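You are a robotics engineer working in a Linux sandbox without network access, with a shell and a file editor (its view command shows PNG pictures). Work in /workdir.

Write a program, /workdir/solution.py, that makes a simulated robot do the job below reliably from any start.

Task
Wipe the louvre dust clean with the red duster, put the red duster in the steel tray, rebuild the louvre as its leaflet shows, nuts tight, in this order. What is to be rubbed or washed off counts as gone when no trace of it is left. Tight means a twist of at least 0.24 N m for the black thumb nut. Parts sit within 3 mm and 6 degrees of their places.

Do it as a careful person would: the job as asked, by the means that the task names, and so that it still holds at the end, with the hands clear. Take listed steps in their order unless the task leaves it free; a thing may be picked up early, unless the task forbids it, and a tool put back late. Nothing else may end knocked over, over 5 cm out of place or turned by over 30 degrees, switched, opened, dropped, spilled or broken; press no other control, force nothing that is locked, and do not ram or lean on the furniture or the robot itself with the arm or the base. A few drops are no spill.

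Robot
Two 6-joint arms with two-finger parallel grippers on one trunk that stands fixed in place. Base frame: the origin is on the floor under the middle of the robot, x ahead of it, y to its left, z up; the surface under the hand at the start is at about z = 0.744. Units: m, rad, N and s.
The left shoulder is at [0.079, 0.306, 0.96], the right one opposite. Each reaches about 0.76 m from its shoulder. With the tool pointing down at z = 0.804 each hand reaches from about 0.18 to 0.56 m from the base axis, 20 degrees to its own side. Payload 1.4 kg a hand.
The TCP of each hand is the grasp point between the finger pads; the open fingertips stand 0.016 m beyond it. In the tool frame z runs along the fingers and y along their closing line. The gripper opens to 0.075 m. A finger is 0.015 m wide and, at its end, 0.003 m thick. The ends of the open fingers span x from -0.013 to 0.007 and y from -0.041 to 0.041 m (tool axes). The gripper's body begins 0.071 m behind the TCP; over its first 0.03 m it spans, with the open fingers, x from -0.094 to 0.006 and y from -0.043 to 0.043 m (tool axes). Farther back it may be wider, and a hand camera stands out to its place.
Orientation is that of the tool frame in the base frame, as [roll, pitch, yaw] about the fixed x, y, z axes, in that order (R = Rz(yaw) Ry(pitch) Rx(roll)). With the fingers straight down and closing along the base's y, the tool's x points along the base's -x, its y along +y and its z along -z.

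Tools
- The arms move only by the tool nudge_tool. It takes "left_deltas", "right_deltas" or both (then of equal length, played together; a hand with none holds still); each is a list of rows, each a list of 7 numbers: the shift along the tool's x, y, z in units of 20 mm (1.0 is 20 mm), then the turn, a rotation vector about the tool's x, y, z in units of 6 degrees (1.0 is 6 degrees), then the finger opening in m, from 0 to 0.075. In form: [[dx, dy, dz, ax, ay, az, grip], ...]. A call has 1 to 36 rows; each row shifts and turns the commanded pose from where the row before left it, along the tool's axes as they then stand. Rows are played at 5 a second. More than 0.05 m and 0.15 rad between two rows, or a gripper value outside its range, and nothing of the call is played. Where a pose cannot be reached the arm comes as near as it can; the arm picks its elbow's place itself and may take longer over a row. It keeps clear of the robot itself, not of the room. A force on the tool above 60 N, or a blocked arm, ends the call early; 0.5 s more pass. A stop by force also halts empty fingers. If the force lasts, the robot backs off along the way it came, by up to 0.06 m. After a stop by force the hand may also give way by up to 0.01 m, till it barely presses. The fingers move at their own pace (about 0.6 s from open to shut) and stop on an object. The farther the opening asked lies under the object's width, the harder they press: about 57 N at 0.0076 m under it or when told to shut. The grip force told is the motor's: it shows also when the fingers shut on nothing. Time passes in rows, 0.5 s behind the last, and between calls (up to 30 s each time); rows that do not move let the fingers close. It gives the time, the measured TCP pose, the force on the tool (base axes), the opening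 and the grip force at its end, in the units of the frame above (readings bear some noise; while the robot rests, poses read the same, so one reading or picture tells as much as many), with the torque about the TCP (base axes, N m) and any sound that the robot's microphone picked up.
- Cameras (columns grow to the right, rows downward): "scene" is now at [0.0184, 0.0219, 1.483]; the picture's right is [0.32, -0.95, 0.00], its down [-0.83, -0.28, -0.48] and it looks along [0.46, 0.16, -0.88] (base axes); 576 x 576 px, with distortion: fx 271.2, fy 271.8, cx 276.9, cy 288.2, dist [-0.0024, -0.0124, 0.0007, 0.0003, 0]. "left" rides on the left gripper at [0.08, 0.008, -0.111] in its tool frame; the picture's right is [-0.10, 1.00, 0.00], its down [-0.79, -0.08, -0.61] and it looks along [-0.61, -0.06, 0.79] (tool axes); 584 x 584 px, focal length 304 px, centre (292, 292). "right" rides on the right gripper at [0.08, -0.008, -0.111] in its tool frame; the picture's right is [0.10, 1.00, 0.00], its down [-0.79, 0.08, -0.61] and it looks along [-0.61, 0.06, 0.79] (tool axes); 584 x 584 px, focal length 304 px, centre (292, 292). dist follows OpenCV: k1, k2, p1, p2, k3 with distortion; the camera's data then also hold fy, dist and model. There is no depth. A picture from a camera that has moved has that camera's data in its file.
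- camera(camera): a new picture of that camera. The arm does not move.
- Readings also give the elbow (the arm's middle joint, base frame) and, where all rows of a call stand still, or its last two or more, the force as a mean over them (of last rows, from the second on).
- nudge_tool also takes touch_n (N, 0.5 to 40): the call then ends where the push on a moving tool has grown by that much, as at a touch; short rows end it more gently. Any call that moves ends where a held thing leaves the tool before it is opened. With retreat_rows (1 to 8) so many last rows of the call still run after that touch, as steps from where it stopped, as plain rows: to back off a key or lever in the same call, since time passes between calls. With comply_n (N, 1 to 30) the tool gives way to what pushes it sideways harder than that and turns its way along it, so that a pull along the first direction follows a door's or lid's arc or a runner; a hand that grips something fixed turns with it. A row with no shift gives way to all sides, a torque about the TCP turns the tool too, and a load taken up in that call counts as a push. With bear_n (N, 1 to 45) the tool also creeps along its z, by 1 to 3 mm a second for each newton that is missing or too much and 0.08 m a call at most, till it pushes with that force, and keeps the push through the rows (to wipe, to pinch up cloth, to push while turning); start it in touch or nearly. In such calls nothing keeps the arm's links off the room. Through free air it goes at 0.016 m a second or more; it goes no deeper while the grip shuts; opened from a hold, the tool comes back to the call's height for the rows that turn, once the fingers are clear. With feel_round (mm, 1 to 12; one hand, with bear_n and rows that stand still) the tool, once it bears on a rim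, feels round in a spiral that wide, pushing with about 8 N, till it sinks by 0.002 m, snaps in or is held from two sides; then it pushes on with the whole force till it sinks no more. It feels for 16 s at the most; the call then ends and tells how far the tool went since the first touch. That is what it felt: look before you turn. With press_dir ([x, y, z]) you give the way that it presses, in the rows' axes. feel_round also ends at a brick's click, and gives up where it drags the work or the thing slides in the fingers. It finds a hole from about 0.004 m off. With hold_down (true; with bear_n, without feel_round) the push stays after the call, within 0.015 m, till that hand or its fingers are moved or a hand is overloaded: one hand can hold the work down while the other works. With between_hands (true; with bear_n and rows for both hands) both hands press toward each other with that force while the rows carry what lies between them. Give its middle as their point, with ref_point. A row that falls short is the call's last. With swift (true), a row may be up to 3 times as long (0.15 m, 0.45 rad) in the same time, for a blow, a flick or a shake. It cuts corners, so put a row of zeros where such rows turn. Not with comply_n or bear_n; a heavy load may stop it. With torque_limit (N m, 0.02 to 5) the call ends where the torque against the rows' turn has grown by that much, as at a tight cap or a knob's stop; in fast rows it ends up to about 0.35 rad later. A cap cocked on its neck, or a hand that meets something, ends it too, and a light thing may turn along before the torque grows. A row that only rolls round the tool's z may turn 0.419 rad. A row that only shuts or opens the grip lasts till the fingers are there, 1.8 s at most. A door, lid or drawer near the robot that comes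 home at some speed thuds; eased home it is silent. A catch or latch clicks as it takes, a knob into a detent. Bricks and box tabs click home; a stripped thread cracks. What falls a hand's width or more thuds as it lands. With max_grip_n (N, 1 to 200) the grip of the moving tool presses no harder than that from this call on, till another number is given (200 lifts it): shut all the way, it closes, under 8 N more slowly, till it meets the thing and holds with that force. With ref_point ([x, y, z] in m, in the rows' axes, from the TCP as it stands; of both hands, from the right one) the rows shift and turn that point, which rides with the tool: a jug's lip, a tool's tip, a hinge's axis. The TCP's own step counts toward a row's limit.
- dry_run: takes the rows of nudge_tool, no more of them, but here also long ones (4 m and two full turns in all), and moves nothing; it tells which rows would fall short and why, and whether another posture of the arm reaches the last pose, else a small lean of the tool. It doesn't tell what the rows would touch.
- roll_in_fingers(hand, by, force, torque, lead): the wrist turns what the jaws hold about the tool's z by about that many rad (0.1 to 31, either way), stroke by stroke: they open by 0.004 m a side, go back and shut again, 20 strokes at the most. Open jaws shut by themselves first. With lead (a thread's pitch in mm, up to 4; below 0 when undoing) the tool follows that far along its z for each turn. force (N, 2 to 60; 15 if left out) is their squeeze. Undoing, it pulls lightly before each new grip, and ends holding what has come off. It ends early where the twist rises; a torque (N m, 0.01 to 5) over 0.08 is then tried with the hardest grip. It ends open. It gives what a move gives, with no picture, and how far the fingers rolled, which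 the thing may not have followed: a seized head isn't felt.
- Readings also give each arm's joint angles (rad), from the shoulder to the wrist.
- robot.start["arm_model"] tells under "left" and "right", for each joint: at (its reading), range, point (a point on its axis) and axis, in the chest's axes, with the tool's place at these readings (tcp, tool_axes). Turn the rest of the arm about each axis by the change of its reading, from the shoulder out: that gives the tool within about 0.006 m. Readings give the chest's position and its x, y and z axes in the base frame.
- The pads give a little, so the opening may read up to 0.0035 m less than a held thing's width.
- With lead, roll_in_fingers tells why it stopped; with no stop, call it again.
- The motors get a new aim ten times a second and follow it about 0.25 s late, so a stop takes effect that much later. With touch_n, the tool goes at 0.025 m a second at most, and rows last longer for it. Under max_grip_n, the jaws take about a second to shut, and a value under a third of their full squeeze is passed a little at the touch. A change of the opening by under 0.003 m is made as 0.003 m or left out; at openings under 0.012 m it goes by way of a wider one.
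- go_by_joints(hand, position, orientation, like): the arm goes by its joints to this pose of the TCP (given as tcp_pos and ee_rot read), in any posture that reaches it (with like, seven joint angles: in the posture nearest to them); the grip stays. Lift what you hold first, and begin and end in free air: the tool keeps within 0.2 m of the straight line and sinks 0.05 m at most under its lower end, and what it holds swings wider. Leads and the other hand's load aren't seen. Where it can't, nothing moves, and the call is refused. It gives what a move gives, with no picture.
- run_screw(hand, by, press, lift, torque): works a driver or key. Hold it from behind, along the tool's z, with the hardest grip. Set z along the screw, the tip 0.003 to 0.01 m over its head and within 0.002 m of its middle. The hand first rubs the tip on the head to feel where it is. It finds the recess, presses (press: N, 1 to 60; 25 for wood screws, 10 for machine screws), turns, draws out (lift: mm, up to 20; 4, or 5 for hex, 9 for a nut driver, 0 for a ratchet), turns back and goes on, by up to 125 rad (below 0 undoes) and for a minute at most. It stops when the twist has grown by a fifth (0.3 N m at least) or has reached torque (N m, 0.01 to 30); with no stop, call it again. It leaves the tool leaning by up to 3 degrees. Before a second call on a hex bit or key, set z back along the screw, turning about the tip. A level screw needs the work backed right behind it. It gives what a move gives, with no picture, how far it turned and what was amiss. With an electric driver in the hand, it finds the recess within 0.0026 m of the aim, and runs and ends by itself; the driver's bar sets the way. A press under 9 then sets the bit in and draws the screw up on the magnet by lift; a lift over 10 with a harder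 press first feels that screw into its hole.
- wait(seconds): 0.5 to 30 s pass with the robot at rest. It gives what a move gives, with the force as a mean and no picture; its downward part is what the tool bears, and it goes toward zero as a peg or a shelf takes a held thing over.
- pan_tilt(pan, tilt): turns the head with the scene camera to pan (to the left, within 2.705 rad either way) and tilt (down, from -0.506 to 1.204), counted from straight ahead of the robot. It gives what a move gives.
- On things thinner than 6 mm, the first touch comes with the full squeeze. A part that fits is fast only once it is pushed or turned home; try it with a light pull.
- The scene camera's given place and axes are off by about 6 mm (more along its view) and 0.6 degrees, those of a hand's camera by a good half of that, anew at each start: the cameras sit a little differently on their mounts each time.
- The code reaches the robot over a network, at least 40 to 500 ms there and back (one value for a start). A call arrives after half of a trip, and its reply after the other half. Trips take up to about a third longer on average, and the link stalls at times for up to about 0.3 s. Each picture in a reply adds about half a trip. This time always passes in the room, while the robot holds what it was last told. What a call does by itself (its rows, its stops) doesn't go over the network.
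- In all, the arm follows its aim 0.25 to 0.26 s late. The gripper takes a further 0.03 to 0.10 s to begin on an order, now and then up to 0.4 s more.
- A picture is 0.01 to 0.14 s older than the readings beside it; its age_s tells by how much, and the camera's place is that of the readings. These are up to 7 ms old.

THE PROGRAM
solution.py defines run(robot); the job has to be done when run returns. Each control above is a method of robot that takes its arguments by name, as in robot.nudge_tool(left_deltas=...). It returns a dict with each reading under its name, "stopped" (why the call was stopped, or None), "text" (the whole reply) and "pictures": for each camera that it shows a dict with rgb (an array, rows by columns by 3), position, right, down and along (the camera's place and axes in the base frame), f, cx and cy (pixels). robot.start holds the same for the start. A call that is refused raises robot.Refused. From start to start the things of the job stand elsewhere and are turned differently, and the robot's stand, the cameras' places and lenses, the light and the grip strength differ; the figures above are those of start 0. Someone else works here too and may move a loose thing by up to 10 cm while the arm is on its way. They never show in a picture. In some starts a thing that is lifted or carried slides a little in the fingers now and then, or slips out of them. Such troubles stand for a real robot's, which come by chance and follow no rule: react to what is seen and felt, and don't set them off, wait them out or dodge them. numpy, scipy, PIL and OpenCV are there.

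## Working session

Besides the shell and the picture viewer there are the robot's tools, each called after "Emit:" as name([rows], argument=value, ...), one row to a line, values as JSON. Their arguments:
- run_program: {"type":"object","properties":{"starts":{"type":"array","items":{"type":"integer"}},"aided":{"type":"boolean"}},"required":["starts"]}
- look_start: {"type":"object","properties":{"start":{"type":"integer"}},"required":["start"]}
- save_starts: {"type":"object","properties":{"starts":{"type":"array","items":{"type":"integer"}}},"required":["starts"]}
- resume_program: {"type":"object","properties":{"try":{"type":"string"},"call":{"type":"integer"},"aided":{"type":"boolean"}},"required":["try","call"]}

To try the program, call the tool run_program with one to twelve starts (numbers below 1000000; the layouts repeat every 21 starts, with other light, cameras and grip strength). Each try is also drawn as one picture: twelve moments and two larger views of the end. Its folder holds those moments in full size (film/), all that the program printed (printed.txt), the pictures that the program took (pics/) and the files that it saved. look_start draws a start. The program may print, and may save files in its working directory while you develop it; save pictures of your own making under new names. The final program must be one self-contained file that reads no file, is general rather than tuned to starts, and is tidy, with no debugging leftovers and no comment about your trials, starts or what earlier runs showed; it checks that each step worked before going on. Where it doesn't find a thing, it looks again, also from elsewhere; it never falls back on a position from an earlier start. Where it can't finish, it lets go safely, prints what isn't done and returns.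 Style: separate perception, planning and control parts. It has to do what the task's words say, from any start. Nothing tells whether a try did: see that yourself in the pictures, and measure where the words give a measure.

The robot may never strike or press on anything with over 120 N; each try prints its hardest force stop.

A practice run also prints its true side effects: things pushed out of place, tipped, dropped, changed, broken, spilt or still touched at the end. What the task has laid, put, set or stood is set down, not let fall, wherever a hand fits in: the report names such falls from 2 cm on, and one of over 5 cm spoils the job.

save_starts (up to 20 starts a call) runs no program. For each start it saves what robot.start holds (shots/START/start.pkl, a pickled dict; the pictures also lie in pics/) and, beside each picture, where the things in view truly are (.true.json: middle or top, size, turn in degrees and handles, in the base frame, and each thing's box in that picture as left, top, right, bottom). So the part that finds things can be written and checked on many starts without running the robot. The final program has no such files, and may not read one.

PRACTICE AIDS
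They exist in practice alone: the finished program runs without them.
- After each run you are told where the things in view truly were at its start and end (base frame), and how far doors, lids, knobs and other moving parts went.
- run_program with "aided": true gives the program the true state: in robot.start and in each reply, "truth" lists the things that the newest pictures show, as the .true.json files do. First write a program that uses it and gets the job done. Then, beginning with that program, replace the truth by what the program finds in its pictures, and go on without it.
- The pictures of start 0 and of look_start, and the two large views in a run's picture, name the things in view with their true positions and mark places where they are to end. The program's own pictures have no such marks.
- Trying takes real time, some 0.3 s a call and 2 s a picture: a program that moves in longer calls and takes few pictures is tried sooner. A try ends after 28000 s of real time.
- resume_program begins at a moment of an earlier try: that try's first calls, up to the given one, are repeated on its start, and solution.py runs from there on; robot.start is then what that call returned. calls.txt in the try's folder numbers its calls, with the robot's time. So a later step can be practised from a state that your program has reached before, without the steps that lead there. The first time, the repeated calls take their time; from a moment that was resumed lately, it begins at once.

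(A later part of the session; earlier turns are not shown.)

```bash
cd /workdir && cat src/20_shapes.py src/50_finding.py
```

```text
# ======================================================================================================
# Shapes of the parts and of the hand
# ======================================================================================================

MM = 0.001
TABLE = -36 * MM
SLOTS = np.arange(4, -5, -1) * 28 * MM
STUDS = np.array([(87.5, 148.5), (87.5, -148.5), (-87.5, 148.5), (-87.5, -148.5)]) * MM
STUD_TOP = 20 * MM


def ring_of(corners, z=0.0):
    """The edges round a level face given in mm; counter-clockwise corners have the face inside."""
    points = np.c_[corners, np.full(len(corners), z)] * MM
    return list(zip(points, np.roll(points, -1, 0)))


def rectangle(u0, u1, v0, v1):
    return [(u0, v0), (u1, v0), (u1, v1), (u0, v1)]


def circle(radius, middle=(0, 0), count=24):
    angles = np.arange(count) * 2 * np.pi / count
    return middle + radius * np.c_[np.cos(angles), np.sin(angles)]


def along_edges(edges, step, least=1):
    """Points spread over the edges, and the edges' directions there."""
    points, tangents = [], []
    for a, b in edges:
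        count = max(least, int(norm(b - a) / step))
        points.append(a + np.outer(np.arange(1, count + 1) / (count + 1), b - a))
        tangents.append(np.tile((b - a) / norm(b - a), (count, 1)))
    return np.vstack(points), np.vstack(tangents)


class Box:
    """A block that hangs below the middle of its top face."""

    def __init__(self, place, size):
        self.middle, self.half = place @ pose([0, 0, -size[2] / 2]), np.asarray(size) / 2

    @classmethod
    def between(cls, u0, u1, v0, v1, z0, z1):
        return cls(pose([(u0 + u1) / 2, (v0 + v1) / 2, z1]), (u1 - u0, v1 - v0, z1 - z0))

    @classmethod
    def round_line(cls, a, b, radius):
        along = (a - b) / norm(a - b)
        axes = rot_about(2, np.arctan2(along[1], along[0])) @ rot_about(1, np.arccos(np.clip(along[2], -1, 1)))
        return cls(pose(a + radius * along, axes), (2 * radius, 2 * radius, norm(a - b) + 2 * radius))

    def local(self, points):
        return (points - place_of(self.middle)) @ self.middle[:3, :3]

    def distance(self, points):
        beyond = np.abs(self.local(points)) - self.half
        return norm(np.maximum(beyond, 0)) + np.minimum(beyond.max(-1), 0)

    def hides(self, points, eye):
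        start = self.local(eye)
        way = self.local(points) - start + 1e-12
        near, far = (-self.half - start) / way, (self.half - start) / way
        enters, leaves = np.minimum(near, far).max(-1), np.maximum(near, far).min(-1)
        return (enters < leaves) & (enters < 1) & (leaves > 0)

    def corners(self, margin=0.0):
        return apply(self.middle, np.array(list(itertools.product((-1, 1), repeat=3))) * (self.half + margin))


class Shape:
    """A thing as the cameras see it: its edges, and the tones in which it stands out inside them."""

    def __init__(self, tones, edges, step, least=1):
        self.tones, self.edges = tones, along_edges(edges, step, least)

    def outline(self, eye):
        return self.edges


class Part:
    """A loose part. Its origin is the middle of its top face and its x runs along it."""

    def __init__(self, name, tones, size, holes=(), creases=False, stand=()):
        self.name, self.tones, self.size, self.creases = name, tones, np.array(size) * MM, creases
        self.stand = np.array(stand) * MM
        self.rim = ring_of(rectangle(-size[0] / 2, size[0] / 2, -size[1] / 2, size[1] / 2))
        outward = np.c_[circle(1, count=16), np.zeros(16)]
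        self.holes = [((radius * outward + (middle, 0, 0)) * MM, np.cross(outward, UP)) for middle, radius in holes]

    def edges(self, eye, creases=False):
        """The block's silhouette, and if asked for, the creases between its top and its long sides."""
        down = -self.size[2] * UP
        shown = [np.cross(b - a, UP) @ (eye - a) > 0 for a, b in self.rim]
        edges = []
        for i, (a, b) in enumerate(self.rim):
            if (creases and i % 2 == 0) or not shown[i]:
                edges.append((a, b))
            if shown[i]:
                edges.append((a + down, b + down))
            if shown[i] != shown[i - 1]:
                edges.append((a, a + down) if shown[i] else (a + down, a))
        return edges

    def outline(self, eye):
        return tuple(np.vstack(column) for column in zip(along_edges(self.edges(eye, self.creases), 4 * MM, 6), *self.holes))

    def end_features(self, eye):
        """The silhouette at both ends; and the marks near them: holes, and the crease above an end's face."""
        points, tangents = along_edges(self.edges(eye), 4 * MM, 6)
        ends = np.abs(points[:, 0]) > self.size[0] / 2 - 0.006
        creases = [along_edges([(a, b)], 4 * MM, 6) for a, b in self.rim[1::2] if np.cross(b - a, UP) @ (eye - a) > 0]
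        return (points[ends], tangents[ends]), self.holes + creases * bool(self.size[2] > 0.01)

    def box(self, place, margin=0.0):
        return Box(raised(place, margin), self.size + 2 * margin)

    def stand_under(self, place):
        """Blocks for the rack that the part stands in; each is given by its x, its top, its length and width."""
        return [Box(place @ pose([x, 0, top]), (length, width, place[2, 3] + top - TABLE)) for x, top, length, width in self.stand]

    def top(self):
        return np.stack(grid(np.linspace(-0.4, 0.4, 24), (-0.2, 0.2), [0]), -1) * self.size

    def skin(self):
        shares = grid(np.linspace(-0.5, 0.5, int(self.size[0] / 0.015) + 2), (-0.5, 0.5), (0, -1))
        return np.stack(shares, -1) * self.size


class Nut(Part):
    def outline(self, eye):
        """Where a cylinder's side is seen, its outline follows the lower rim, elsewhere the upper one."""
        radius, height = self.size[0] / 2, self.size[2]
        rim = np.c_[circle(radius, count=48), np.zeros(48)]
        faces_eye = (rim[:, :2] * (eye[:2] - rim[:, :2])).sum(1) > 0
        rim[faces_eye, 2] = -height
        keep = (faces_eye == np.roll(faces_eye, 1)) & (faces_eye == np.roll(faces_eye, -1))
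        return rim[keep], np.cross(UP, rim[keep]) / radius


def frame_edges():
    half_opening = [(-85.1, -132), (-5.4, -132), (-5.4, -141.4), (5.4, -141.4), (5.4, -132), (85.1, -132)]
    half_band = [(119, -89.8), (141.1, -105.6), (143.5, -155.3), (154.3, -155.3)]
    edges = ring_of(rectangle(-103, 158, -165, 165))
    edges += ring_of((half_opening + [(-u, -v) for u, v in half_opening])[::-1])
    edges += ring_of((half_band + [(u, -v) for u, v in half_band[::-1]])[::-1])
    sides = np.r_[-132, np.add.outer(SLOTS[::-1] / MM, [-3.56, 3.56]).ravel(), 132].reshape(-1, 2)
    for v0, v1 in sides:
        for tooth, back in ((rectangle(73.7, 82, v0, v1), 1), (rectangle(-82, -73.7, v0, v1), 3)):
            edges += [edge for i, edge in enumerate(ring_of(tooth, -4.3))
                      if i != back and np.abs(np.array(edge)[:, 1]).min() < 130 * MM]
    return edges


FRAME = Shape(["light"], frame_edges(), 5 * MM, 2)
FRAME_BLOCKS = [Box.between(*np.array(limits) * MM) for limits in (
    (-103, -73.7, -165, 165, -36, 0), (73.7, 158, -165, 165, -36, 0),
    (-103, 158, 132, 165, -36, 0), (-103, 158, -165, -132, -36, 0))]
STUD_BLOCKS = [Box(pose([u, v, STUD_TOP]), (0.006, 0.006, STUD_TOP)) for u, v in STUDS]
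FRAME_FEET = [Box(pose([u, v, TABLE + 0.006]), (0.026, 0.018, 0.006)) for u in (-0.057, 0.112) for v in (-0.173, 0.173)]
LEAFLET = Shape(["light"], ring_of(rectangle(0, 303, -215, 215)), 8 * MM)
LEAFLET_LEAN = pose(rotation=rot_about(1, -58 * DEG))
VANE = Part("vane", ["light"], (168, 4, 26), creases=True,
            stand=[(-57, -15, 14, 58), (57, -15, 14, 58), (0, -27, 128, 58)])
BAR = Part("tie bar", ["not green"], (280, 10, 16))
STRIP = Part("trim strip", ["blue"], (326, 29, 6), holes=[(-148.5, 4), (148.5, 4)],
             stand=[(-100, -6, 16, 60), (100, -6, 16, 60), (0, -13, 200, 60)])
NUT = Nut("thumb nut", ["dark"], (23.2, 23.2, 13))
TRAY = Part("tray", [], (170, 140, 22))
DUSTER = Part("duster", [], (130, 130, 35))


class Hand:
    """The gripper in its tool axes. A finger's y counts from its inner face."""

    FINGER_EDGE = np.array([(-44.5, 1.8, -28.5), (-11.7, -0.1, 8.7), (-1.2, 0.3, 18), (6, 0.5, 15.1),
                            (5.75, 2.7, 15.9), (5.7, 7.55, -10.9), (5.7, 21.3, -43.5)]) * MM
    FINGER_BLOCKS = [np.array([(-12, 0, 9), (-1.2, 0, 18), (6, 0, 16), (6, 3, 16), (-1.2, 3, 18), (-12, 3, 9),
                               (6, 0, -11), (6, 7.6, -11), (-29, 0, -11), (-29, 6, -11)]) * MM,
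                     np.array([(6, 0, -11), (6, 7.6, -11), (-29, 0, -11), (-29, 6, -11), (6, 0, -53), (6, 25.5, -53),
                               (-70, 0, -53), (-70, 25.5, -53), (6, 0, -71), (6, 10, -71), (-80, 10, -71)]) * MM]
    BODY = Box.between(-0.094, 0.006, -0.052, 0.052, -0.101, -0.071)
    MOTOR = Box.between(-0.079, -0.009, -0.035, 0.035, -0.20, -0.101)
    CAMERA = Box(pose([0.08, 0, -0.111], rot_about(1, -37.7 * DEG)), (0.044, 0.044, 0.026))
    TIP = 18 * MM
    OPEN = 0.075

    @classmethod
    def fingers(cls, points, opening):
        return [(points + [0, opening / 2, 0]) * [1, side, 1] for side in (-1, 1)]

    @classmethod
    def finger_shape(cls, opening):
        first, second = cls.fingers(cls.FINGER_EDGE, opening)
        edges = list(zip(first[:-1], first[1:])) + list(zip(second[1:], second[:-1]))
        return Shape(["dark"], edges, 2.5 * MM)

    @classmethod
    def blocks_in_view(cls, opening):
        fingers = [points for block in cls.FINGER_BLOCKS for points in cls.fingers(block, opening)]
        slider = Box.between(-0.06, 0.006, -opening / 2 - 0.026, opening / 2 + 0.026, -0.066, -0.055)
        neck = Box.between(-0.079, -0.009, -0.035, 0.035, -0.15, -0.101)
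        return fingers + [box.corners() for box in (slider, cls.BODY, neck)]

    @classmethod
    def skin(cls, opening):
        """Points on the hand's edges, dense at the fingertips."""
        tip, root = cls.FINGER_BLOCKS
        lines = [(tip[a], tip[b]) for a, b in ((0, 8), (5, 9), (2, 6), (3, 7))]
        finger = np.vstack([tip, along_edges(lines, 5 * MM)[0], root[4:],
                            along_edges([(root[a], root[a + 4]) for a in range(4)], 12 * MM)[0]])
        boxes = [apply(box.middle, np.array(list(itertools.product((-1, 0, 1), (-1, 0, 1), (-1, 1)))) * box.half)
                 for box in (cls.BODY, cls.MOTOR, cls.CAMERA)]
        return np.vstack(cls.fingers(finger, opening)), np.vstack(boxes)


# ======================================================================================================
# Perception: finding things
# ======================================================================================================

BARE_FRAME = np.array([(u, v, 0) for u in range(-60, 61, 10) for v in (-158, -150, 150, 158)]
                      + [(u, v, 0) for u in (107, 113) for v in range(-150, 151, 10)]) * MM
BARE_TABLE = np.array([(u, v, -36) for u in (-135, -40, 0, 40, 225) for v in range(-110, 111, 10)]) * MM
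WORK_AREA = (-0.22, 0.64, -0.72, 0.72)


def find_frame(picture):
    """The frame's pose in the base frame from a scene picture, or None."""
    view = TopView(picture, 0.744 - TABLE, (0.1, 0.8, -0.6, 0.8), 0.005)
    whiteness = picture.rgb.min(2)
    whiteness = np.clip(whiteness / np.percentile(view.read(whiteness)[view.seen], 95), 0, 1)
    rails = [(-103, -75, -165, 165), (75, 119, -165, 165), (-103, 158, -165, -132), (-103, 158, 132, 165)]
    places = view.matches(whiteness, rails, [(-130, 185, -190, 190)], span(45, 3) * DEG, 0.1, (20, 20), 4)
    fits = [Fit(picture, FRAME, place, spread((0.6, 0.6, 2), (6, 6, 10))) for place in places]
    best = max(fits, key=lambda fit: fit.matched, default=None)
    return best.place if best and best.matched > 0.6 * best.total else None


def white_in(picture, screens):
    """The colour of the frame's top in this picture, or None if too little of it shows."""
    points = BARE_FRAME[picture.shows(BARE_FRAME, screens)]
    if len(points) < 12:
        return None
    colours = picture.read(picture.raw, picture.project(points))
    white = np.median(colours[colours.sum(1) >= np.median(colours.sum(1))], 0)
    return white / white.mean() if 60 < white.max() < 248 else None


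def hue_of(picture):
    return np.dstack([picture.tone("green over red"), picture.tone("blue over green")])


def opened(mask, cells):
    return cv2.morphologyEx(mask.astype(np.uint8), cv2.MORPH_OPEN, np.ones((cells, cells), np.uint8)) > 0


def closed(mask, cells):
    return cv2.morphologyEx(mask.astype(np.uint8), cv2.MORPH_CLOSE, np.ones((cells, cells), np.uint8)) > 0


def largest_patch(mask):
    labels, count = ndimage.label(mask)
    return labels == np.bincount(labels[mask]).argmax() if count else mask


def find_furniture(picture):
    """The table's extent, and blocks for the leaflet that leans on it behind the frame."""
    view = TopView(picture, TABLE, WORK_AREA, 0.004)
    hue = cv2.GaussianBlur(view.read(hue_of(picture)), (0, 0), 1)
    own_hue = np.median(picture.read(hue_of(picture), picture.project(BARE_TABLE[picture.shows(BARE_TABLE, FRAME_BLOCKS)])), 0)
    green = norm(hue - own_hue) < 0.42 * norm(own_hue)
    cells = view.points[opened(green & (view.points[..., 0] > -0.1), 5)]
    table = np.array([-0.16, np.percentile(cells[:, 0], 99.9), *np.percentile(cells[:, 1], [0.05, 99.95])])
    light = picture.tone("light")
    return table, find_leaflet(picture, light > 1.25 * np.median(view.read(light)[green]), max(table[1], 0.4))


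def find_leaflet(picture, bright, far_edge):
    """A block for the leaflet, in a list that is empty if no leaflet is seen."""
    view = TopView(picture, TABLE, (0.19, far_edge, -0.6, 0.6), 0.008)
    feet = view.matches(bright, [(0, 140, -215, 215)], [(-40, 140, -270, 270)], span(30, 3) * DEG, 0.25, (60, 60), 2)
    fits = [Fit(picture, LEAFLET, foot @ LEAFLET_LEAN, spread((0.2, 2, 2), (10, 15, 1)), foot) for foot in feet]
    return [Box(fit.place @ pose([0.15, 0, 0.004]), (0.31, 0.445, 0.2)) for fit in sorted(fits, key=lambda fit: -fit.matched)[:1]]


class Search:
    """How one kind of part is looked for: by its colour in a top view first, then by its edges."""

    def __init__(self, part, colour, least, level, count, step, border, yaws, leans=(0,)):
        self.part, self.colour, self.least, self.level, self.count = part, colour, least, level * MM, count
        self.step, self.yaws, self.leans = step * MM, yaws * DEG, leans
        length, width = part.size[:2] / 2 / MM
        self.inside = [(-length, length, -width, width)]
        self.around = [(-length - border, length + border, -width - border, width + border)]
        self.apart = (1.6 * length, max(1.6 * width, 12))

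    def overlap(self, place, other):
        return (np.abs(place_of(inv(place) @ other)[:2]) < np.array(self.apart) * MM).all()

    def rough_places(self, picture, area):
        view = TopView(picture, self.level, area, 4 * self.step)
        if not view.seen.any():
            return []
        cells, reach = view.points[view.seen][:, :2], self.part.size[0] / 4 + 0.01
        low, high = np.maximum(cells.min(0) - reach, area[::2]), np.minimum(cells.max(0) + reach, area[1::2])
        view = TopView(picture, self.level, np.c_[low, high].ravel(), self.step, FRAME_BLOCKS)
        return view.matches(picture.colour(self.colour), self.inside, self.around, self.yaws, self.least, self.apart, self.count + 4)

    def fit(self, picture, place):
        """The part fitted near a rough place. In a close view a long part has to show an end."""
        fit = Fit(picture, self.part, place, spread((0.1, 0.1, 1.2), (2 + 25 * self.part.size[0], 2 + self.step / MM / 2, 1)))
        if self.part is NUT or fit.share < 0.25 or norm(picture.eye - place_of(place)) > 0.5:
            return fit
        results = []
        for lean in self.leans:
            doubt = spread((len(self.leans) / 2, 0.1, 0.5), (0.5, 1.5, 0.7))
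            place = Fit(picture, self.part, fit.place @ pose(rotation=rot_about(0, lean * DEG)), doubt).place
            place, plainness = by_ends(picture, self.part, place, self.part.tones + ["off table"], self.part.size[0] / 5)
            results.append((Fit(picture, self.part, place, doubt / 4), plainness))
        fit, plainness = max(results, key=lambda result: result[0].share + result[1])
        return fit if plainness > 0.5 else None

    def fits(self, picture, area):
        """All such parts within an area, the plainest first."""
        fits, found = filter(None, (self.fit(picture, place) for place in self.rough_places(picture, area))), []
        for fit in sorted(filter(self.holds, fits), key=lambda fit: -fit.matched):
            if not any(self.overlap(other.place, fit.place) for other in found):
                found.append(fit)
        return found[:self.count]

    def holds(self, fit):
        """Whether a fit shows enough of the part's edges, its colour all along it and the table round it."""
        if fit.seen < 0.35 * fit.total or fit.share < 0.5:
            return False
        if not len(self.part.stand):
            ring = along_edges(ring_of(rectangle(*self.around[0])), 3 * MM)[0] - self.part.size[2] * UP
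            green = fit.picture.share_of("table", apply(fit.place, ring))
            if green is not None and green < 0.4:
                return False
        points = apply(fit.place, self.part.top())
        shares = [fit.picture.share_of(self.colour, piece) for piece in np.split(points, 4)]
        shares = [share for share in shares if share is not None]
        return len(shares) > 1 and np.mean(shares) > self.least and min(shares) > 0.25 * np.mean(shares)


SEARCHES = {search.part: search for search in (
    Search(STRIP, "blue", 0.3, level=-18, count=2, step=4, border=14, yaws=span(40, 2)),
    Search(VANE, "beige", 0.1, level=-2.5, count=9, step=2, border=6, yaws=span(30, 1.5), leans=(0, -18, 18)),
    Search(BAR, "grey", 0.25, level=-20, count=1, step=3, border=22, yaws=90 + span(60, 2)),
    Search(NUT, "black", 0.25, level=-23, count=4, step=2, border=12, yaws=np.zeros(1)))}


def find_tray(picture, area):
    """The tray's pose, or None. Of all that has its size, it alone is smooth inside, or else holds the duster."""
    view = TopView(picture, TABLE + 0.012, area, 0.004)
    length, width = TRAY.size[:2] / 2 / MM
    roughness = norm(np.dstack(np.gradient(np.log(cv2.GaussianBlur(view.read(picture.tone("light")), (0, 0), 0.7) + 10))))
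    roughness[ndimage.binary_dilation(view.read(picture.colour("red")) > 0.5, iterations=2)] = 0
    for place in view.matches(picture.colour("steel") + 0.7 * picture.colour("red"), [(-length, length, -width, width)],
                              [(-length - 16, length + 16, -width - 16, width + 16)], span(88, 4) * DEG, 0.3, (100, 100), 4):
        floor = (np.abs(apply(inv(place), view.points)[..., :2]) < 0.3 * TRAY.size[:2]).all(-1)
        steel = picture.share_of("steel", view.points[TRAY.box(place).distance(view.points) < 0.001])
        if view.seen[floor].mean() > 0.6 and np.median(roughness[floor & view.seen]) < 0.04 and steel and steel > 0.15:
            return raised(place, TABLE + TRAY.size[2] - view.z)
    return None


def find_duster(picture, area):
    """The points of the table that the duster covers and how far each lies from its hem, or None."""
    view = TopView(picture, TABLE + 0.015, area, 0.004)
    red = largest_patch(closed(opened((view.read(picture.colour("red")) > 0.5) & view.seen, 3), 5))
    if red.sum() * view.step ** 2 < 0.004:
        return None
    return view.points[red], ndimage.distance_transform_edt(ndimage.binary_fill_holes(red))[red] * view.step


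BAND = np.stack(grid(np.arange(123, 151, 1.5), np.arange(-102, 103, 1.5), [0]), -1) * MM
BAND = BAND[np.abs(BAND[:, 1]) < 0.085 + 0.7 * (BAND[:, 0] - 0.119)]


def dust_in(picture):
    """For each point of the blue band: whether it is seen steeply enough to judge it, and whether it is dusty."""
    pixels = picture.project(BAND)
    near_duster = cv2.dilate(opened(picture.colour("red") > 0.3, 3).astype(np.float32), np.ones((15, 15)))
    steep = picture.eye[2] > 0.6 * norm(picture.eye - BAND)
    seen = picture.shows(BAND) & steep & (picture.read(near_duster, pixels) == 0)
    if seen.sum() < 60:
        return seen & False, seen & False
    tan = picture.read(cv2.GaussianBlur(-hue_of(picture).sum(2), (0, 0), 1.5), pixels)
    return seen, seen & (tan > min(np.percentile(tan[seen], 40) + 0.2, -0.12))


class Thing:
    """A part and where it was last seen."""

    def __init__(self, part, place, fitted=False):
        self.part, self.place, self.fitted = part, place, fitted
        self.stand = [] if self.on_frame else part.stand_under(place)

    def box(self, margin=0.0):
        return self.part.box(self.place, margin)

    @property
    def on_frame(self):
        u, v, z = place_of(self.place)
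        return self.part in SEARCHES and -0.11 < u < 0.16 and abs(v) < 0.165 and z > -0.008

    def is_same_as(self, other):
        search = SEARCHES.get(self.part)
        return search is None or search.count == 1 or search.overlap(self.place, other.place)


class Cloth(Thing):
    def __init__(self, points, hem_distances):
        super().__init__(DUSTER, pose([*points.mean(0)[:2], TABLE + DUSTER.size[2]]))
        self.points, self.hem_distances = points, hem_distances

    def lies_in(self, tray):
        local = apply(inv(tray.place), self.points)[:, :2]
        return (np.abs(local) < TRAY.size[:2] / 2 + 0.008).all(1).mean() > 0.85 and norm(local.mean(0)) < 0.035


def upright(part, place):
    """The pose that a leaning part takes when it is set upright."""
    foot = apply(place, [-0.7 * part.size[2] * UP])[0]
    return flat_pose(foot[0], foot[1], place[2, 3], yaw_of(place))


def things_in(picture, part, area):
    if part is DUSTER:
        cloth = find_duster(picture, area)
        return [] if cloth is None else [Cloth(*cloth)]
    if part is TRAY:
        place = find_tray(picture, area)
        return [] if place is None else [Thing(TRAY, place)]
    return [Thing(part, upright(part, fit.place)) for fit in SEARCHES[part].fits(picture, area)]


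def ends_of(part, place):
    return apply(place, np.outer([-0.5, 0.5], [part.size[0], 0, 0]))


def fit_to_views(pictures, part, place, doubt, **options):
    """One pose that suits several pictures, and the share of the part's edges that they show there."""
    for picture in pictures:
        fit = Fit(picture, part, place, doubt, **options)
        place, doubt = fit.place, np.linalg.inv(np.linalg.inv(doubt) + fit.information / 4) + spread(0.05, 0.15)
    fits = [Fit(picture, part, place, spread((0.3, 0.1, 0.1), 0.3), **options) for picture in pictures]
    return place, np.mean([fit.share if fit.seen > 0.15 * fit.total else 0.3 for fit in fits])


def seated_place(pictures, part, goal, misfits, tones, screens):
    """Where a part is seen that should be in its seat, or None. Either end may have missed by one of the misfits."""
    sunk = [Box(raised(block.middle, block.half[2] - 0.005), 2 * block.half) for block in FRAME_BLOCKS]
    results = []
    for near, far in itertools.product(np.vstack([np.zeros(3), *misfits]), repeat=2):
        if min(near[2], far[2]) > 0.015:
            continue
        _, yaw, pitch = (far - near) / part.size[0]
        missed = near.any() or far.any()
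        place = goal @ pose((near + far) / 2, rot_about(2, yaw) @ rot_about(1, -pitch))
        doubt = spread((0.5, min(0.003 / part.size[0] / DEG, 1), 0.25 + 0.5 * missed), (0.7 + 2 * missed, 0.5 + missed, 2))
        place, share = fit_to_views(pictures, part, place, doubt, screens=sunk + screens, tones=tones)
        results.append((share - 0.06 * missed, place))
    share, place = max(results, key=lambda result: result[0])
    coloured = part is not STRIP or any((picture.share_of("blue", apply(place, part.top())) or 0) > 0.2 for picture in pictures)
    return place if share > 0.3 and coloured else None


def held_place(picture, part, place, pads, tones, reach):
    """Where a part is seen in the fingers, or None. It may have slid, and a wide part shows if it has pivoted too."""
    results = []
    for pitch in (0, 4, -4, 8, -8):
        doubt = spread((0.3, 1.5 if pitch else 0.7, 0.1), (2.5 if part is NUT else 0.8, 0.4, 0.7))
        fit, plainness = Fit(picture, part, pads @ pose(rotation=rot_about(1, pitch * DEG)) @ inv(pads) @ place, doubt, tones=tones), 1
        if part is not NUT:
            guess, plainness = by_ends(picture, part, fit.place, tones, reach)
            fit = Fit(picture, part, guess, doubt / 2, tones=tones)
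        results.append((fit.share + 0.3 * plainness - 0.04 * abs(pitch), fit))
        if results[0][1].share > 0.7 or part is not STRIP:
            break
    fit = max(results, key=lambda result: result[0])[1]
    return fit.place if fit.share > 0.5 else None
```

```bash
cd /workdir && cat dev/ed.py && cat dev/log.py dev/job.py dev/build.py && python - <<'EOF'
import sys; sys.path.insert(0,'dev')
from ed import *
sub('65',("""            holds = grip.holds(roll, depth)
            ends = raised(goals[:, None] @ (grip.holds() if grip.squares_up else holds), 0.003)
""","""            holds, overhang = grip.holds(roll, depth), max(depth - thing.part.size[2], 0)
            ends = raised(goals[:, None] @ (grip.holds() if grip.squares_up else holds), max(0.003, overhang + 0.0015))
"""),("self.cost, self.hold = costs[best], holds[best]","self.cost, self.hold, self.overhang = costs[best], holds[best], overhang"))
sub('85',("inv(self.in_hand), -0.002))","inv(self.in_hand), self.grasp.overhang - 0.002))"),
("raised(places @ inv(self.in_hand), 0.006)","raised(places @ inv(self.in_hand), self.grasp.overhang + 0.005)"))
EOF
python dev/build.py log.py job.py "GOON=1" && python -c "import solution" && cat dev/t11.py dev/t18.py
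```

```text
def sub(f,*pairs):
    import glob
    f=glob.glob('/workdir/src/%s*'%f)[0] if f[0].isdigit() else '/workdir/'+f
    s=open(f).read()
    for a,b in pairs:
        assert a in s,(f,a);s=s.replace(a,b)
    open(f,'w').write(s)
def cut(f,a,b,new):
    import glob
    f=glob.glob('/workdir/src/%s*'%f)[0] if f[0].isdigit() else '/workdir/'+f
    s=open(f).read();i=s.index(a);j=s.index(b,i+1) if b else len(s);open(f,'w').write(s[:i]+new+s[j:])
import pickle as _pk,time as _time,os as _os,traceback as _tb
np.set_printoptions(precision=2,suppress=True,linewidth=200)
SC=np.array([57.3]*3+[1000]*3)
_LOG=open('log.txt','w');_N=[0];_PICS=[];_T0=_time.time();_CELL=[None]
def LOG(*a): print(f'[{_N[0]}]',*a,file=_LOG,flush=True)
def P6(T): return np.r_[place_of(T)*1000,yaw_of(T)/DEG].round(1)
def TL(T):
    R=T[:3,:3];yaw=np.arctan2(-R[0,1],R[1,1]);return f'{(place_of(T)*1000).round(1)} yaw {yaw/DEG:.1f} tilt {np.arcsin(np.clip(-R[2,0],-1,1))/DEG:.1f} roll {np.arcsin(R[2,1])/DEG:.1f}'
class Spy:
    def __init__(s,robot): s.r=robot;s.start=robot.start;s.Refused=robot.Refused;s.truth={};s.t=0;s.last=robot.start;s.note(robot.start)
    def note(s,r):
        s.t=r.get('t',s.t)
        for t in r.get('truth',[]): s.truth[(t['name'],tuple(np.round(t.get('centre') or t['top'],2)))]=t
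    def watch(s,r):
        c=_CELL[0];old=s.__dict__.setdefault('seen',[])
        for t in r.get('truth',[]):
            if not c or t['name'] in('red duster','louvre dust'): continue
            p=apply(c.base,[t.get('centre') or t['top']])[0];same=[o for o in old if o[0]==t['name'] and norm(o[1]-p)<0.013]
            o=min(same,key=lambda o:norm(o[1]-p)) if same else None
            if o is None: old.append([t['name'],p])
            elif norm(o[1]-p)>0.002:
                if p[2]<-0.008 and o[1][2]<-0.008 and not(abs(p[0])<.03 and abs(p[1])<.14 and 'vane' in t['name']): LOG('  MOVED',t['name'].split()[-1],(o[1]*1000).round()[:2],'by',((p-o[1])*1000).round(),t.get('tilt'))
                o[1]=p
    def __getattr__(s,n):
        f=getattr(s.r,n)
        def g(**k):
            try: r=f(**k)
            except Exception as e: LOG('REFUSED',n,e);raise
            _N[0]+=1;s.note(r);s.watch(r);s.last=r
            if r.get('stopped'): LOG('STOPPED',n,r['stopped'],{a:b for a,b in k.items() if 'deltas' not in a})
            for line in r['text'].split('\n'):
                key=line.split(':')[0]
                if not(key in r and key not in('sound',) or line.startswith(('t:','truth')) or not line.strip()) and n!='camera': LOG('TEXT',line[:300])
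            return r
        return g
def wrap_method(cls,name,after):
    f=getattr(cls,name)
    def g(self,*a,**k):
        r=f(self,*a,**k);after(self,r,*a,**k);return r
    setattr(cls,name,g)
def _keep(cell,p,*a,**k):
    name=a[0].name if a and isinstance(a[0],Arm) else 'scene';arm=a[0] if name!='scene' else None
    _PICS.append(dict(n=_N[0],cam=name,camera=p.camera,blind=np.packbits(p.blind>0),shape=p.blind.shape,white=np.median((arm.whites if arm else cell.scene_whites) or [np.ones(3)],0),tool=arm.tool if arm else None,opening=arm.opening if arm else None,things=[(t.part.name,t.place,t.fitted) for t in cell.room.things],fits=[]));p.rec=_PICS[-1];_CELL[0]=cell
    if arm: LOG('pic',name,TL(arm.tool),'frame',getattr(p,'frame',None),'rest',arm.calibration.rest*SC)
wrap_method(Workplace,'picture',_keep);wrap_method(Workplace,'scene_picture',_keep)
def _fit(f,r,picture,shape,*a,**k):
    if shape is FRAME: picture.frame=(f.matched,f.seen)
    elif hasattr(picture,'rec') and hasattr(shape,'name'): picture.rec['fits'].append((shape.name,f.place,f.matched,f.seen))
wrap_method(Fit,'__init__',_fit)
def dump(robot,**extra):
    c=_CELL[0];_pk.dump(dict(pics=_PICS,truth=list(robot.truth.values()),base=c and c.base,table=c and c.room.table,leaflet=c and [(b.middle,b.half) for b in c.room.leaflet],**extra),open('data.pkl','wb'))
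class _Pk(_pk.Pickler):
    def persistent_id(s,o):
        if isinstance(o,Spy): return 'ROBOT'
        if isinstance(o,Grip): return 'GRIPS[%s]'%s.persistent_id(o.part)
        if isinstance(o,(type,Part,Shape)):
            for k,v in globals().items():
                if v is o and (not isinstance(o,type) or o.__module__==Box.__module__): return k
def checkpoint(obj,robot,name=''):
    with open(f'state{_N[0]}.pkl','wb') as f: _Pk(f,2).dump((obj,robot.truth))
    LOG('=== CHECKPOINT',name,'t',robot.t,'real',round(_time.time()-_T0))
def restore(robot):
    if 'RESUME' not in globals(): return None
    class U(_pk.Unpickler):
        def persistent_load(s,k): return robot if k=='ROBOT' else eval(k)
    obj,robot.truth=U(open(f'/workdir/runs/{RESUME[0]}/state{RESUME[1]}.pkl','rb')).load();_N[0]=RESUME[1];return obj
def TRUE(c,name,near):
    r=c.robot
    if not hasattr(c,'Fi'):
        d=[t for t in r.truth.values() if t['name']=='louvre dust']
        if not d: return ''
        c.Fi=pose([-0.0015,0.001,0])@inv(flat_pose(*d[0]['centre'],-yaw_of(c.base))@pose([-0.135,0,0]))
    ts=sorted([(apply(c.Fi,[t['centre']])[0],t) for t in r.last.get('truth',[]) if name in t['name'] and 'centre' in t],key=lambda x:norm(x[0]-near))[:1]
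    return ['true']+[((p*1000).round(1).tolist(),t.get('tilt')) for p,t in ts]
print=lambda *a,_p=print,**k:_p(*a,**k) if k else LOG("PRINT",str(a[0])[:90])
def before(cls,name,fn):
    f=getattr(cls,name)
    def g(self,*a,**k): fn(self,*a,**k);return f(self,*a,**k)
    setattr(cls,name,g)
_LF=[None]
wrap_method(Fit,'__init__',lambda f,r,*a,**k:_LF.__setitem__(0,f))
FT=lambda:f'fit {_LF[0].matched}/{_LF[0].seen}/{_LF[0].total} {(_LF[0].motion*SC).round(1)}'
Trouble.__init__=lambda s,*a:LOG('TROUBLE',*a)
before(Job,'do',lambda j,*a:checkpoint(j,j.robot,j.steps[0][0] if j.steps and a[0]!='finish' else 'finish'))
wrap_method(Workplace,'take_stock',lambda c,r,p,parts,*a:LOG('stock',' '.join(f'{t.part.name.split()[-1]}({t.place[0,3]*1000:.0f},{t.place[1,3]*1000:.0f})' for t in r),[len(c.room.all_of(P)) for P in Job.STOCK]))
before(Fitter,'pick',lambda s,g:LOG('grasp',g.arm.name,round(g.cost,2),TL(g.tool),'->',TL(g.goal@g.hold)))
wrap_method(Arm,'set_fingers',lambda a,r,*x:LOG('fingers',a.opening,a.squeeze))
_KD=[]
wrap_method(Arm,'press',lambda a,r,T,**k:(LOG(' press',(a.miss(T)*SC).round(1)[3:],a.force[2]),_KD.append((a.name,a.q,a.aimed_joints,a.force,a.moment))))
before(Arm,'comb',lambda a,T,p,r:LOG('comb',r*1000))
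wrap_method(Arm,'poise',lambda a,r,T,*x:LOG(' poise',(a.miss(T)*SC).round(1)[2:]))
wrap_method(Fitter,'carry',lambda s,r,h:LOG('held',FT(),TRUE(s.workplace,s.grasp.thing.part.name,place_of(_LF[0].place)),'mine',P6(s.grasp.arm.tool@s.in_hand@pose([0,0,-s.grasp.thing.part.size[2]/2]))))
wrap_method(Fitter,'swing_onto_far_stud',lambda s,r,*a:LOG('swung',r,FT()))
wrap_method(Fitter,'work_in',lambda s,r,T,p,e:LOG('in',r,s.grasp.thing.part.name[-3:],((apply(s.grasp.arm.tool,[p])-apply(T,[p]))[0]@s.grasp.goal[:3,:3]*1000).round(1)))
wrap_method(Fitter,'is_caught',lambda s,r,*a:LOG('caught',r))
_H={}
def _slid(a,r,rep):
    j=_H.get('job');f=j and getattr(j,'fitter',None)
    if not(f and f.grasp and f.grasp.arm is a and f.in_hand is not None): return
    P=f.grasp.thing.part;c=apply(a.tool@f.in_hand,[[0,0,-P.size[2]/2]])[0]
    if _H.get('g') is not f.grasp: _H.update(g=f.grasp,p=None,lost=False)
    if not f.holding and a.opening<P.size[1] and not _H['lost']: LOG('  LOST',P.name,a.opening,(c*1000).round());_H['lost']=True
    ts=sorted([(apply(j.workplace.base,[t['centre']])[0],t) for t in rep.get('truth',[]) if P.name in t['name'] and 'centre' in t],key=lambda x:norm(x[0]-c))[:1]
    if ts and norm(ts[0][0]-c)<0.06 and f.holding:
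        p=apply(inv(a.tool),[ts[0][0]-_OFF(j.workplace)])[0];p=apply(inv(f.grasp.hold@pose()) if 0 else f.grasp.hold,[p])[0]
        if _H['p'] is None: _H['p']=p
        elif norm(p-_H['p'])>0.0035: LOG('  SLID',P.name.split()[-1],((p-_H['p'])*1000).round(),'tilt',ts[0][1].get('tilt'),'h',round(c[2]*1000));_H['p']=p
def _OFF(c):
    TRUE(c,'',0*UP) if not hasattr(c,'Fi') else 0
    return -apply(c.Fi@inv(c.base),[[0,0,0]])[0] if hasattr(c,'Fi') else 0
wrap_method(Arm,'take',_slid)
wrap_method(Fitter,'sits_right',lambda s,r,a,T,P,g,*x:LOG('sits',r,TRUE(s.workplace,P.name,place_of(g))))
wrap_method(Arm,'settle',lambda a,r,T,*x:'VERB' in globals() and LOG('  settle q',((a.q-a.calibration.joints(T))*1000).round(),'aim',((a.aimed_joints-a.calibration.joints(T))*1000).round(),'lag',(a.lag*1000).round()))
before(Fitter,'drag',lambda s,g:LOG('drag',g.arm.name,round(g.cost,2),TL(g.tool),g.way))
_TW=[]
wrap_method(NutDriver,'stroke',lambda s,r,*a:_TW.append('S' if s.arm.stopped else round(float(s.arm.moment[2])*100)))
wrap_method(NutDriver,'tighten',lambda s,r:_TW.append('T%d'%round(s.arm.moment[2]*100)))
def _rd(s,r): LOG('driven',r,s.arm.name,round((s.turning.first-s.turning.last)/DEG),TL(s.turning.tools(0.))[-20:],*_TW);_TW.clear()
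wrap_method(NutDriver,'run_down',_rd)
before(Wiper,'take',lambda s,p:LOG('pinch',p.arm.name,round(p.cost,2),TL(p.tool),P6(p.cloth.place)))
wrap_method(Wiper,'wipe',lambda s,r,d:LOG('wiped',TL(s.arm.tool)))
wrap_method(Wiper,'dust_left',lambda s,r:LOG('dust left',r))
wrap_method(Cloth,'lies_in',lambda s,r,t:LOG('in tray',r,(lambda l:((np.abs(l)<TRAY.size[:2]/2+0.008).all(1).mean().round(2),l.mean(0)*1000))(apply(inv(t.place),s.points)[:,:2])))
def _wrapf(name,after):
    f=globals()[name]
    def g(*a,**k):
        r=f(*a,**k);after(r,*a,**k);return r
    globals()[name]=g
_wrapf('dust_in',lambda r,p:LOG('dust',r[0].mean().round(2),r[1].sum()))
_wrapf('seated_place',lambda r,p,P,g,*a:LOG('  seen',r is not None and (untwist(inv(g)@r)*SC)[[1,5]].round(1)))
_wrapf('route',lambda r,*a:r[1]<0.003 and LOG('ROUTE GAP',round(r[1]*1000,1)))
def run(robot):
    robot=Spy(robot)
    try:
        job=restore(robot) or Job(robot)
        if 'STEPS' in globals(): job.steps=STEPS(job.steps)
        _H['job']=job
        job.run()
        while 'GOON' in globals() and len(job.steps)>1 and job.workplace: LOG('SKIPPED',job.steps.pop(0)[0]);job.run()
        LOG('END t',robot.t,'real',round(_time.time()-_T0),'left',len(job.steps))
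    except Exception: LOG(_tb.format_exc());print(_tb.format_exc()[-200:])
    dump(robot,kd=_KD)
"""build.py [devfile ...]: concatenates src/*.py (and dev files) into solution.py; lib.py always gets src alone."""
import glob,sys
src=''.join(open(f).read() for f in sorted(glob.glob('/workdir/src/*.py')))
open('/workdir/dev/lib.py','w').write(src)
if sys.argv[1:]!=['lib']:
    open('/workdir/solution.py','w').write(src+''.join('\n\n'+(open('/workdir/dev/'+f).read() if f.endswith('.py') else f+'\n') for f in sys.argv[1:]))
from dv import *
class R: Refused=Exception
def world(i):
    s=shot(i);r=R();r.start=s;c=Workplace(r);p=c.scene_picture(s);F=true_frame(s['truth']);Fi=inv(F)
    for t in s['truth']:
        k={'washed vane':(VANE,-0.0025),'tie bar':(BAR,TABLE+0.016),'trim strip':(STRIP,TABLE+0.018),'black thumb nut':(NUT,TABLE+0.013),'steel tray':(TRAY,TABLE+0.022)}.get(t['name'])
        if k:
            T=Fi@flat_pose(*(t.get('centre') or t['top']),(t.get('yaw',0)+90*(k[0] in(VANE,TRAY)))*DEG);T[2,3]=k[1];c.room.things.append(Thing(k[0],T))
        if t['name']=='red duster':
            P=np.stack(grid(span(.06,.004),span(.06,.004),[0]),-1);P=P[norm(P)<.06];c.room.things.append(Cloth(P+apply(Fi,[t['centre']])[0],.06-norm(P)))
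    return c
if __name__=='__main__':
  for i in eval(sys.argv[1]):
    c=world(i);room=c.room;w=Wiper(c);t0=time.time();f=lambda x:'-' if np.isinf(x) else f'{x:.1f}'
    out=[' '.join(['/'.join(f(x) for x in(Pinch(room,a,room.all_of(DUSTER)[0]).cost,leaning(room,a,w.stroke_ends())[1],*[leaning(room,a,[place_of(t.place)])[1] for t in room.all_of(TRAY)])) for a in c.arms])]
    room.things.remove(room.all_of(DUSTER)[0])
    for st in Job(None).steps[4:]:
        part,goal=(NUT,st[2]) if st[1]=='screw_on' else st[2:];th=room.all_of(part)
        if part is NUT: continue
        if part is VANE: th=sorted(th,key=lambda t:-t.place[1,3])[:1]
        o='?'
        if th: g=best_grasp(room,c.arms,th,[goal]);o=g.arm.name[0]+f(g.cost)+('' if np.isfinite(g.cost) else '(%s)'%f(best_grasp(room,c.arms,th,stopovers(room,c.arms,part,[goal]) or [goal]).cost));room.things.remove(g.thing);stand=g.thing.stand
        t=Thing(part,goal);t.stand=stand if th else [];t.fitted=True;room.things.append(t)
        if part is NUT: u=min((Turning(room,a,t) for a in c.arms),key=lambda u:u.cost);o+=':'+u.arm.name[0]+f(u.cost)
        part is VANE and o[-1]!='-' or out.append(('|' if part is BAR else '')+o)
    print(i,*out,flush=True)
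"""feasibility of all remaining parts from live checkpoints"""
from dv import *
import re
for dname in sorted(glob.glob('/workdir/runs/%s*'%sys.argv[1])):
    run=dname.split('/')[-1];cps=re.findall(r'\[(\d+)\] === CHECKPOINT (.*?) t ',open(dname+'/log.txt').read());out=[]
    for n,name in cps:
        if not re.search(sys.argv[2],name): continue
        j=state(run,n);st=j.steps[0];part=NUT if 'nut' in name else st[2];goal=st[-1];j.room.held=None
        things=j.room.all_of(part)
        if part is VANE: things=sorted(things,key=lambda t:-t.place[1,3])[:1]
        for t in things:
            keep=list(j.room.things);t0=time.time()
            try:
                p,direct=j.fitter.plan([t],[goal])
                r='' if direct else ('drag%s'%(p.way[:2]*1000).round() if isinstance(p,Drag) else 'via roll%.0f'%(np.arcsin(p.hold[2,1])/DEG))+p.arm.name[0]
            except Trouble: r='NONE'
            j.room.things=keep
            if r: out.append(f"{n}:{part.name[-4:]}({t.place[0,3]*1000:.0f},{t.place[1,3]*1000:.0f}) r{min(norm((place_of(t.place)-place_of(a.calibration.root))[:2]) for a in j.workplace.arms):.2f} {r} {time.time()-t0:.0f}s;")
    print(run,*out)
```

```bash
cd /workdir && cat dev/dv.py | head -70; cd dev; timeout 550 python t11.py 'range(20)' 2>&1 | cut -c1-200 | head -30
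```

```text
import subprocess,sys,pickle,glob,json,time
subprocess.run([sys.executable,'/workdir/dev/build.py','lib'])
from lib import *
from snaps import sheet,load
np.set_printoptions(precision=2,suppress=True,linewidth=200)
def shot(i):
    s=pickle.load(open(f'/workdir/shots/{i}/start.pkl','rb'));T={}
    for f in glob.glob(f'/workdir/shots/{i}/pics/*.true.json'):
        d=json.load(open(f))
        for t in (d if isinstance(d,list) else d.get('things',d)): T[(t['name'],tuple(t.get('centre') or t['top']))]=t
    s['truth']=list(T.values());return s
def true_frame(truth):
    d=[t for t in truth if t['name']=='louvre dust']
    if not d: return None
    d=d[0];return flat_pose(*d['centre'],wrap((d['yaw']+90)*DEG,np.pi))@pose([-0.135,0,-0.0005])
def dots(img,pic,points,col=(255,0,0),sc=1,r=12):
    for u,v in pic.project(points):
        if abs(u)<2000 and abs(v)<2000: cv2.circle(img,(int(((u+.5)*sc-.5)*16),int(((v+.5)*sc-.5)*16)),r,col,-1,cv2.LINE_AA,4)
    return img
def canvas(pic,sc=1,blind=False):
    o=np.clip(pic.raw,0,255)
    if blind: o=o+(pic.blind[...,None]>0)*np.array([0,0,60])
    return cv2.resize(np.clip(o,0,255).astype(np.uint8),None,fx=sc,fy=sc,interpolation=cv2.INTER_CUBIC)
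def show_fit(img,f,col=(255,0,0),sc=1):
    P=apply(f.pivot,f.points);return dots(img,f.picture,P[f.picture.shows(P)],col,sc)
from PIL import Image
def rawpic(run,n):
    d=json.load(open(f'/workdir/runs/{run}/pics/{n}.json'));d['rgb']=np.array(Image.open(f'/workdir/runs/{run}/pics/{n}.png').convert('RGB'));return d
rd=lambda r,h:pose(r[h+'_tcp_pos'],Rotation.from_euler('xyz',r[h+'_ee_rot']).as_matrix())
def wires(img,pic,lines,col=(255,0,0),sc=1):
    for L in lines: cv2.polylines(img,[(((pic.project(np.array(L))+.5)*sc-.5)*16).astype(np.int32)],False,col,1,cv2.LINE_AA,4)
    return img
def boxlines(b):
    c=b.corners();return [c[[i,j]] for i in range(8) for j in range(i+1,8) if bin(i^j).count('1')==1]
def rundir(run): return glob.glob(f'/workdir/runs/{run}')[0].split('/')[-1]
def data(run):
    d=pickle.load(open(f'/workdir/runs/{rundir(run)}/data.pkl','rb'))
    fs=[f.split('/')[-1][:-4] for f in glob.glob(f'/workdir/runs/{rundir(run)}/pics/*.png')];fs=sorted((f for f in fs if int(f.split('_')[0])),key=lambda f:int(f.split('_')[0]))
    live=[r for r in d['pics'] if r['n']]
    fs=fs[-len(live):]
    for r,f in zip(live,fs): r['file']=f
    d['pics']=[r for r in live if 'file' in r];return d
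def getpic(run,rec):
    p=Picture(rawpic(rundir(run),rec['file']));p.camera=rec['camera'];p.blind=np.unpackbits(rec['blind'])[:np.prod(rec['shape'])].reshape(rec['shape']);p.balance(rec['white']);return p
def label(o,t): cv2.putText(o,str(t),(4,18),0,0.6,(255,255,0),2);return o
def state(run,n):
    import lib
    class U(pickle.Unpickler):
        def persistent_load(s,k): return None if k=='ROBOT' else eval(k,vars(lib))
    return U(open(f'/workdir/runs/{rundir(run)}/state{n}.pkl','rb')).load()[0]
PARTS={p.name:p for p in (VANE,BAR,STRIP,NUT,TRAY,DUSTER)}
def room_at(d,r):
    room=Room(d['base']);room.table=d['table']
    for m,h in d['leaflet']: b=Box(m,2*h);b.middle=m;room.leaflet.append(b)
    for n,T,f in r['things']:
        t=Thing(PARTS[n],T);t.fitted=f;room.things.append(t)
    return room
0 0.8/0.1/0.4 0.2/-/0.0 |l2.4 l3.2 l5.4
1 2.3/0.2/1.3 -/-/0.1 |l2.3 l3.1 ?
2 0.6/0.2/1.0 0.0/-/0.0 |l1.2 l3.1 l2.6
3 1.4/0.2/1.0 0.2/-/0.0 |r1.2 l3.1 l2.3
4 -/-/- 0.1/0.9/0.0 |r3.3 l-(0.9) l2.2
5 0.1/0.0/0.1 1.0/-/0.0 |l1.8 l3.3 l8.2
6 -/4.9/- 0.0/0.6/0.0 |r1.7 l3.2 l1.5
7 -/0.4/- 0.1/1.1/0.0 |l0.5 l2.6 l2.6
8 -/0.3/0.5 0.1/-/0.0 |r1.4 l3.1 l2.4
9 0.8/0.0/0.1 0.8/-/0.0 |l1.0 l3.3 l-(4.2)
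10 1.5/0.3/1.0 0.0/-/0.0 |l4.6 l3.2 l3.3
11 0.6/0.1/0.5 0.4/-/0.0 |l3.5 l3.1 l2.7
12 -/1.5/- 3.1/5.1/0.1 |l1.8 l2.6 l1.5
13 -/2.3 0.0/0.3 |r0.5 l2.6 l2.2
14 0.4/0.1/0.2 1.4/-/0.0 |l1.3 l3.4 l2.8
15 -/0.8/- 0.1/1.1/0.0 |l2.1 l2.6 l2.2
16 2.3/0.1/1.2 0.2/-/0.0 |l3.5 l3.0 l2.0
17 -/3.9/- 0.2/1.1/0.0 |r2.6 l2.8 l1.5
18 -/0.4/- 0.2/0.8/0.0 |l0.2 l2.6 l1.8
19 0.5/0.0/0.7 0.6/-/0.0 |l1.0 l3.0 l2.1
```

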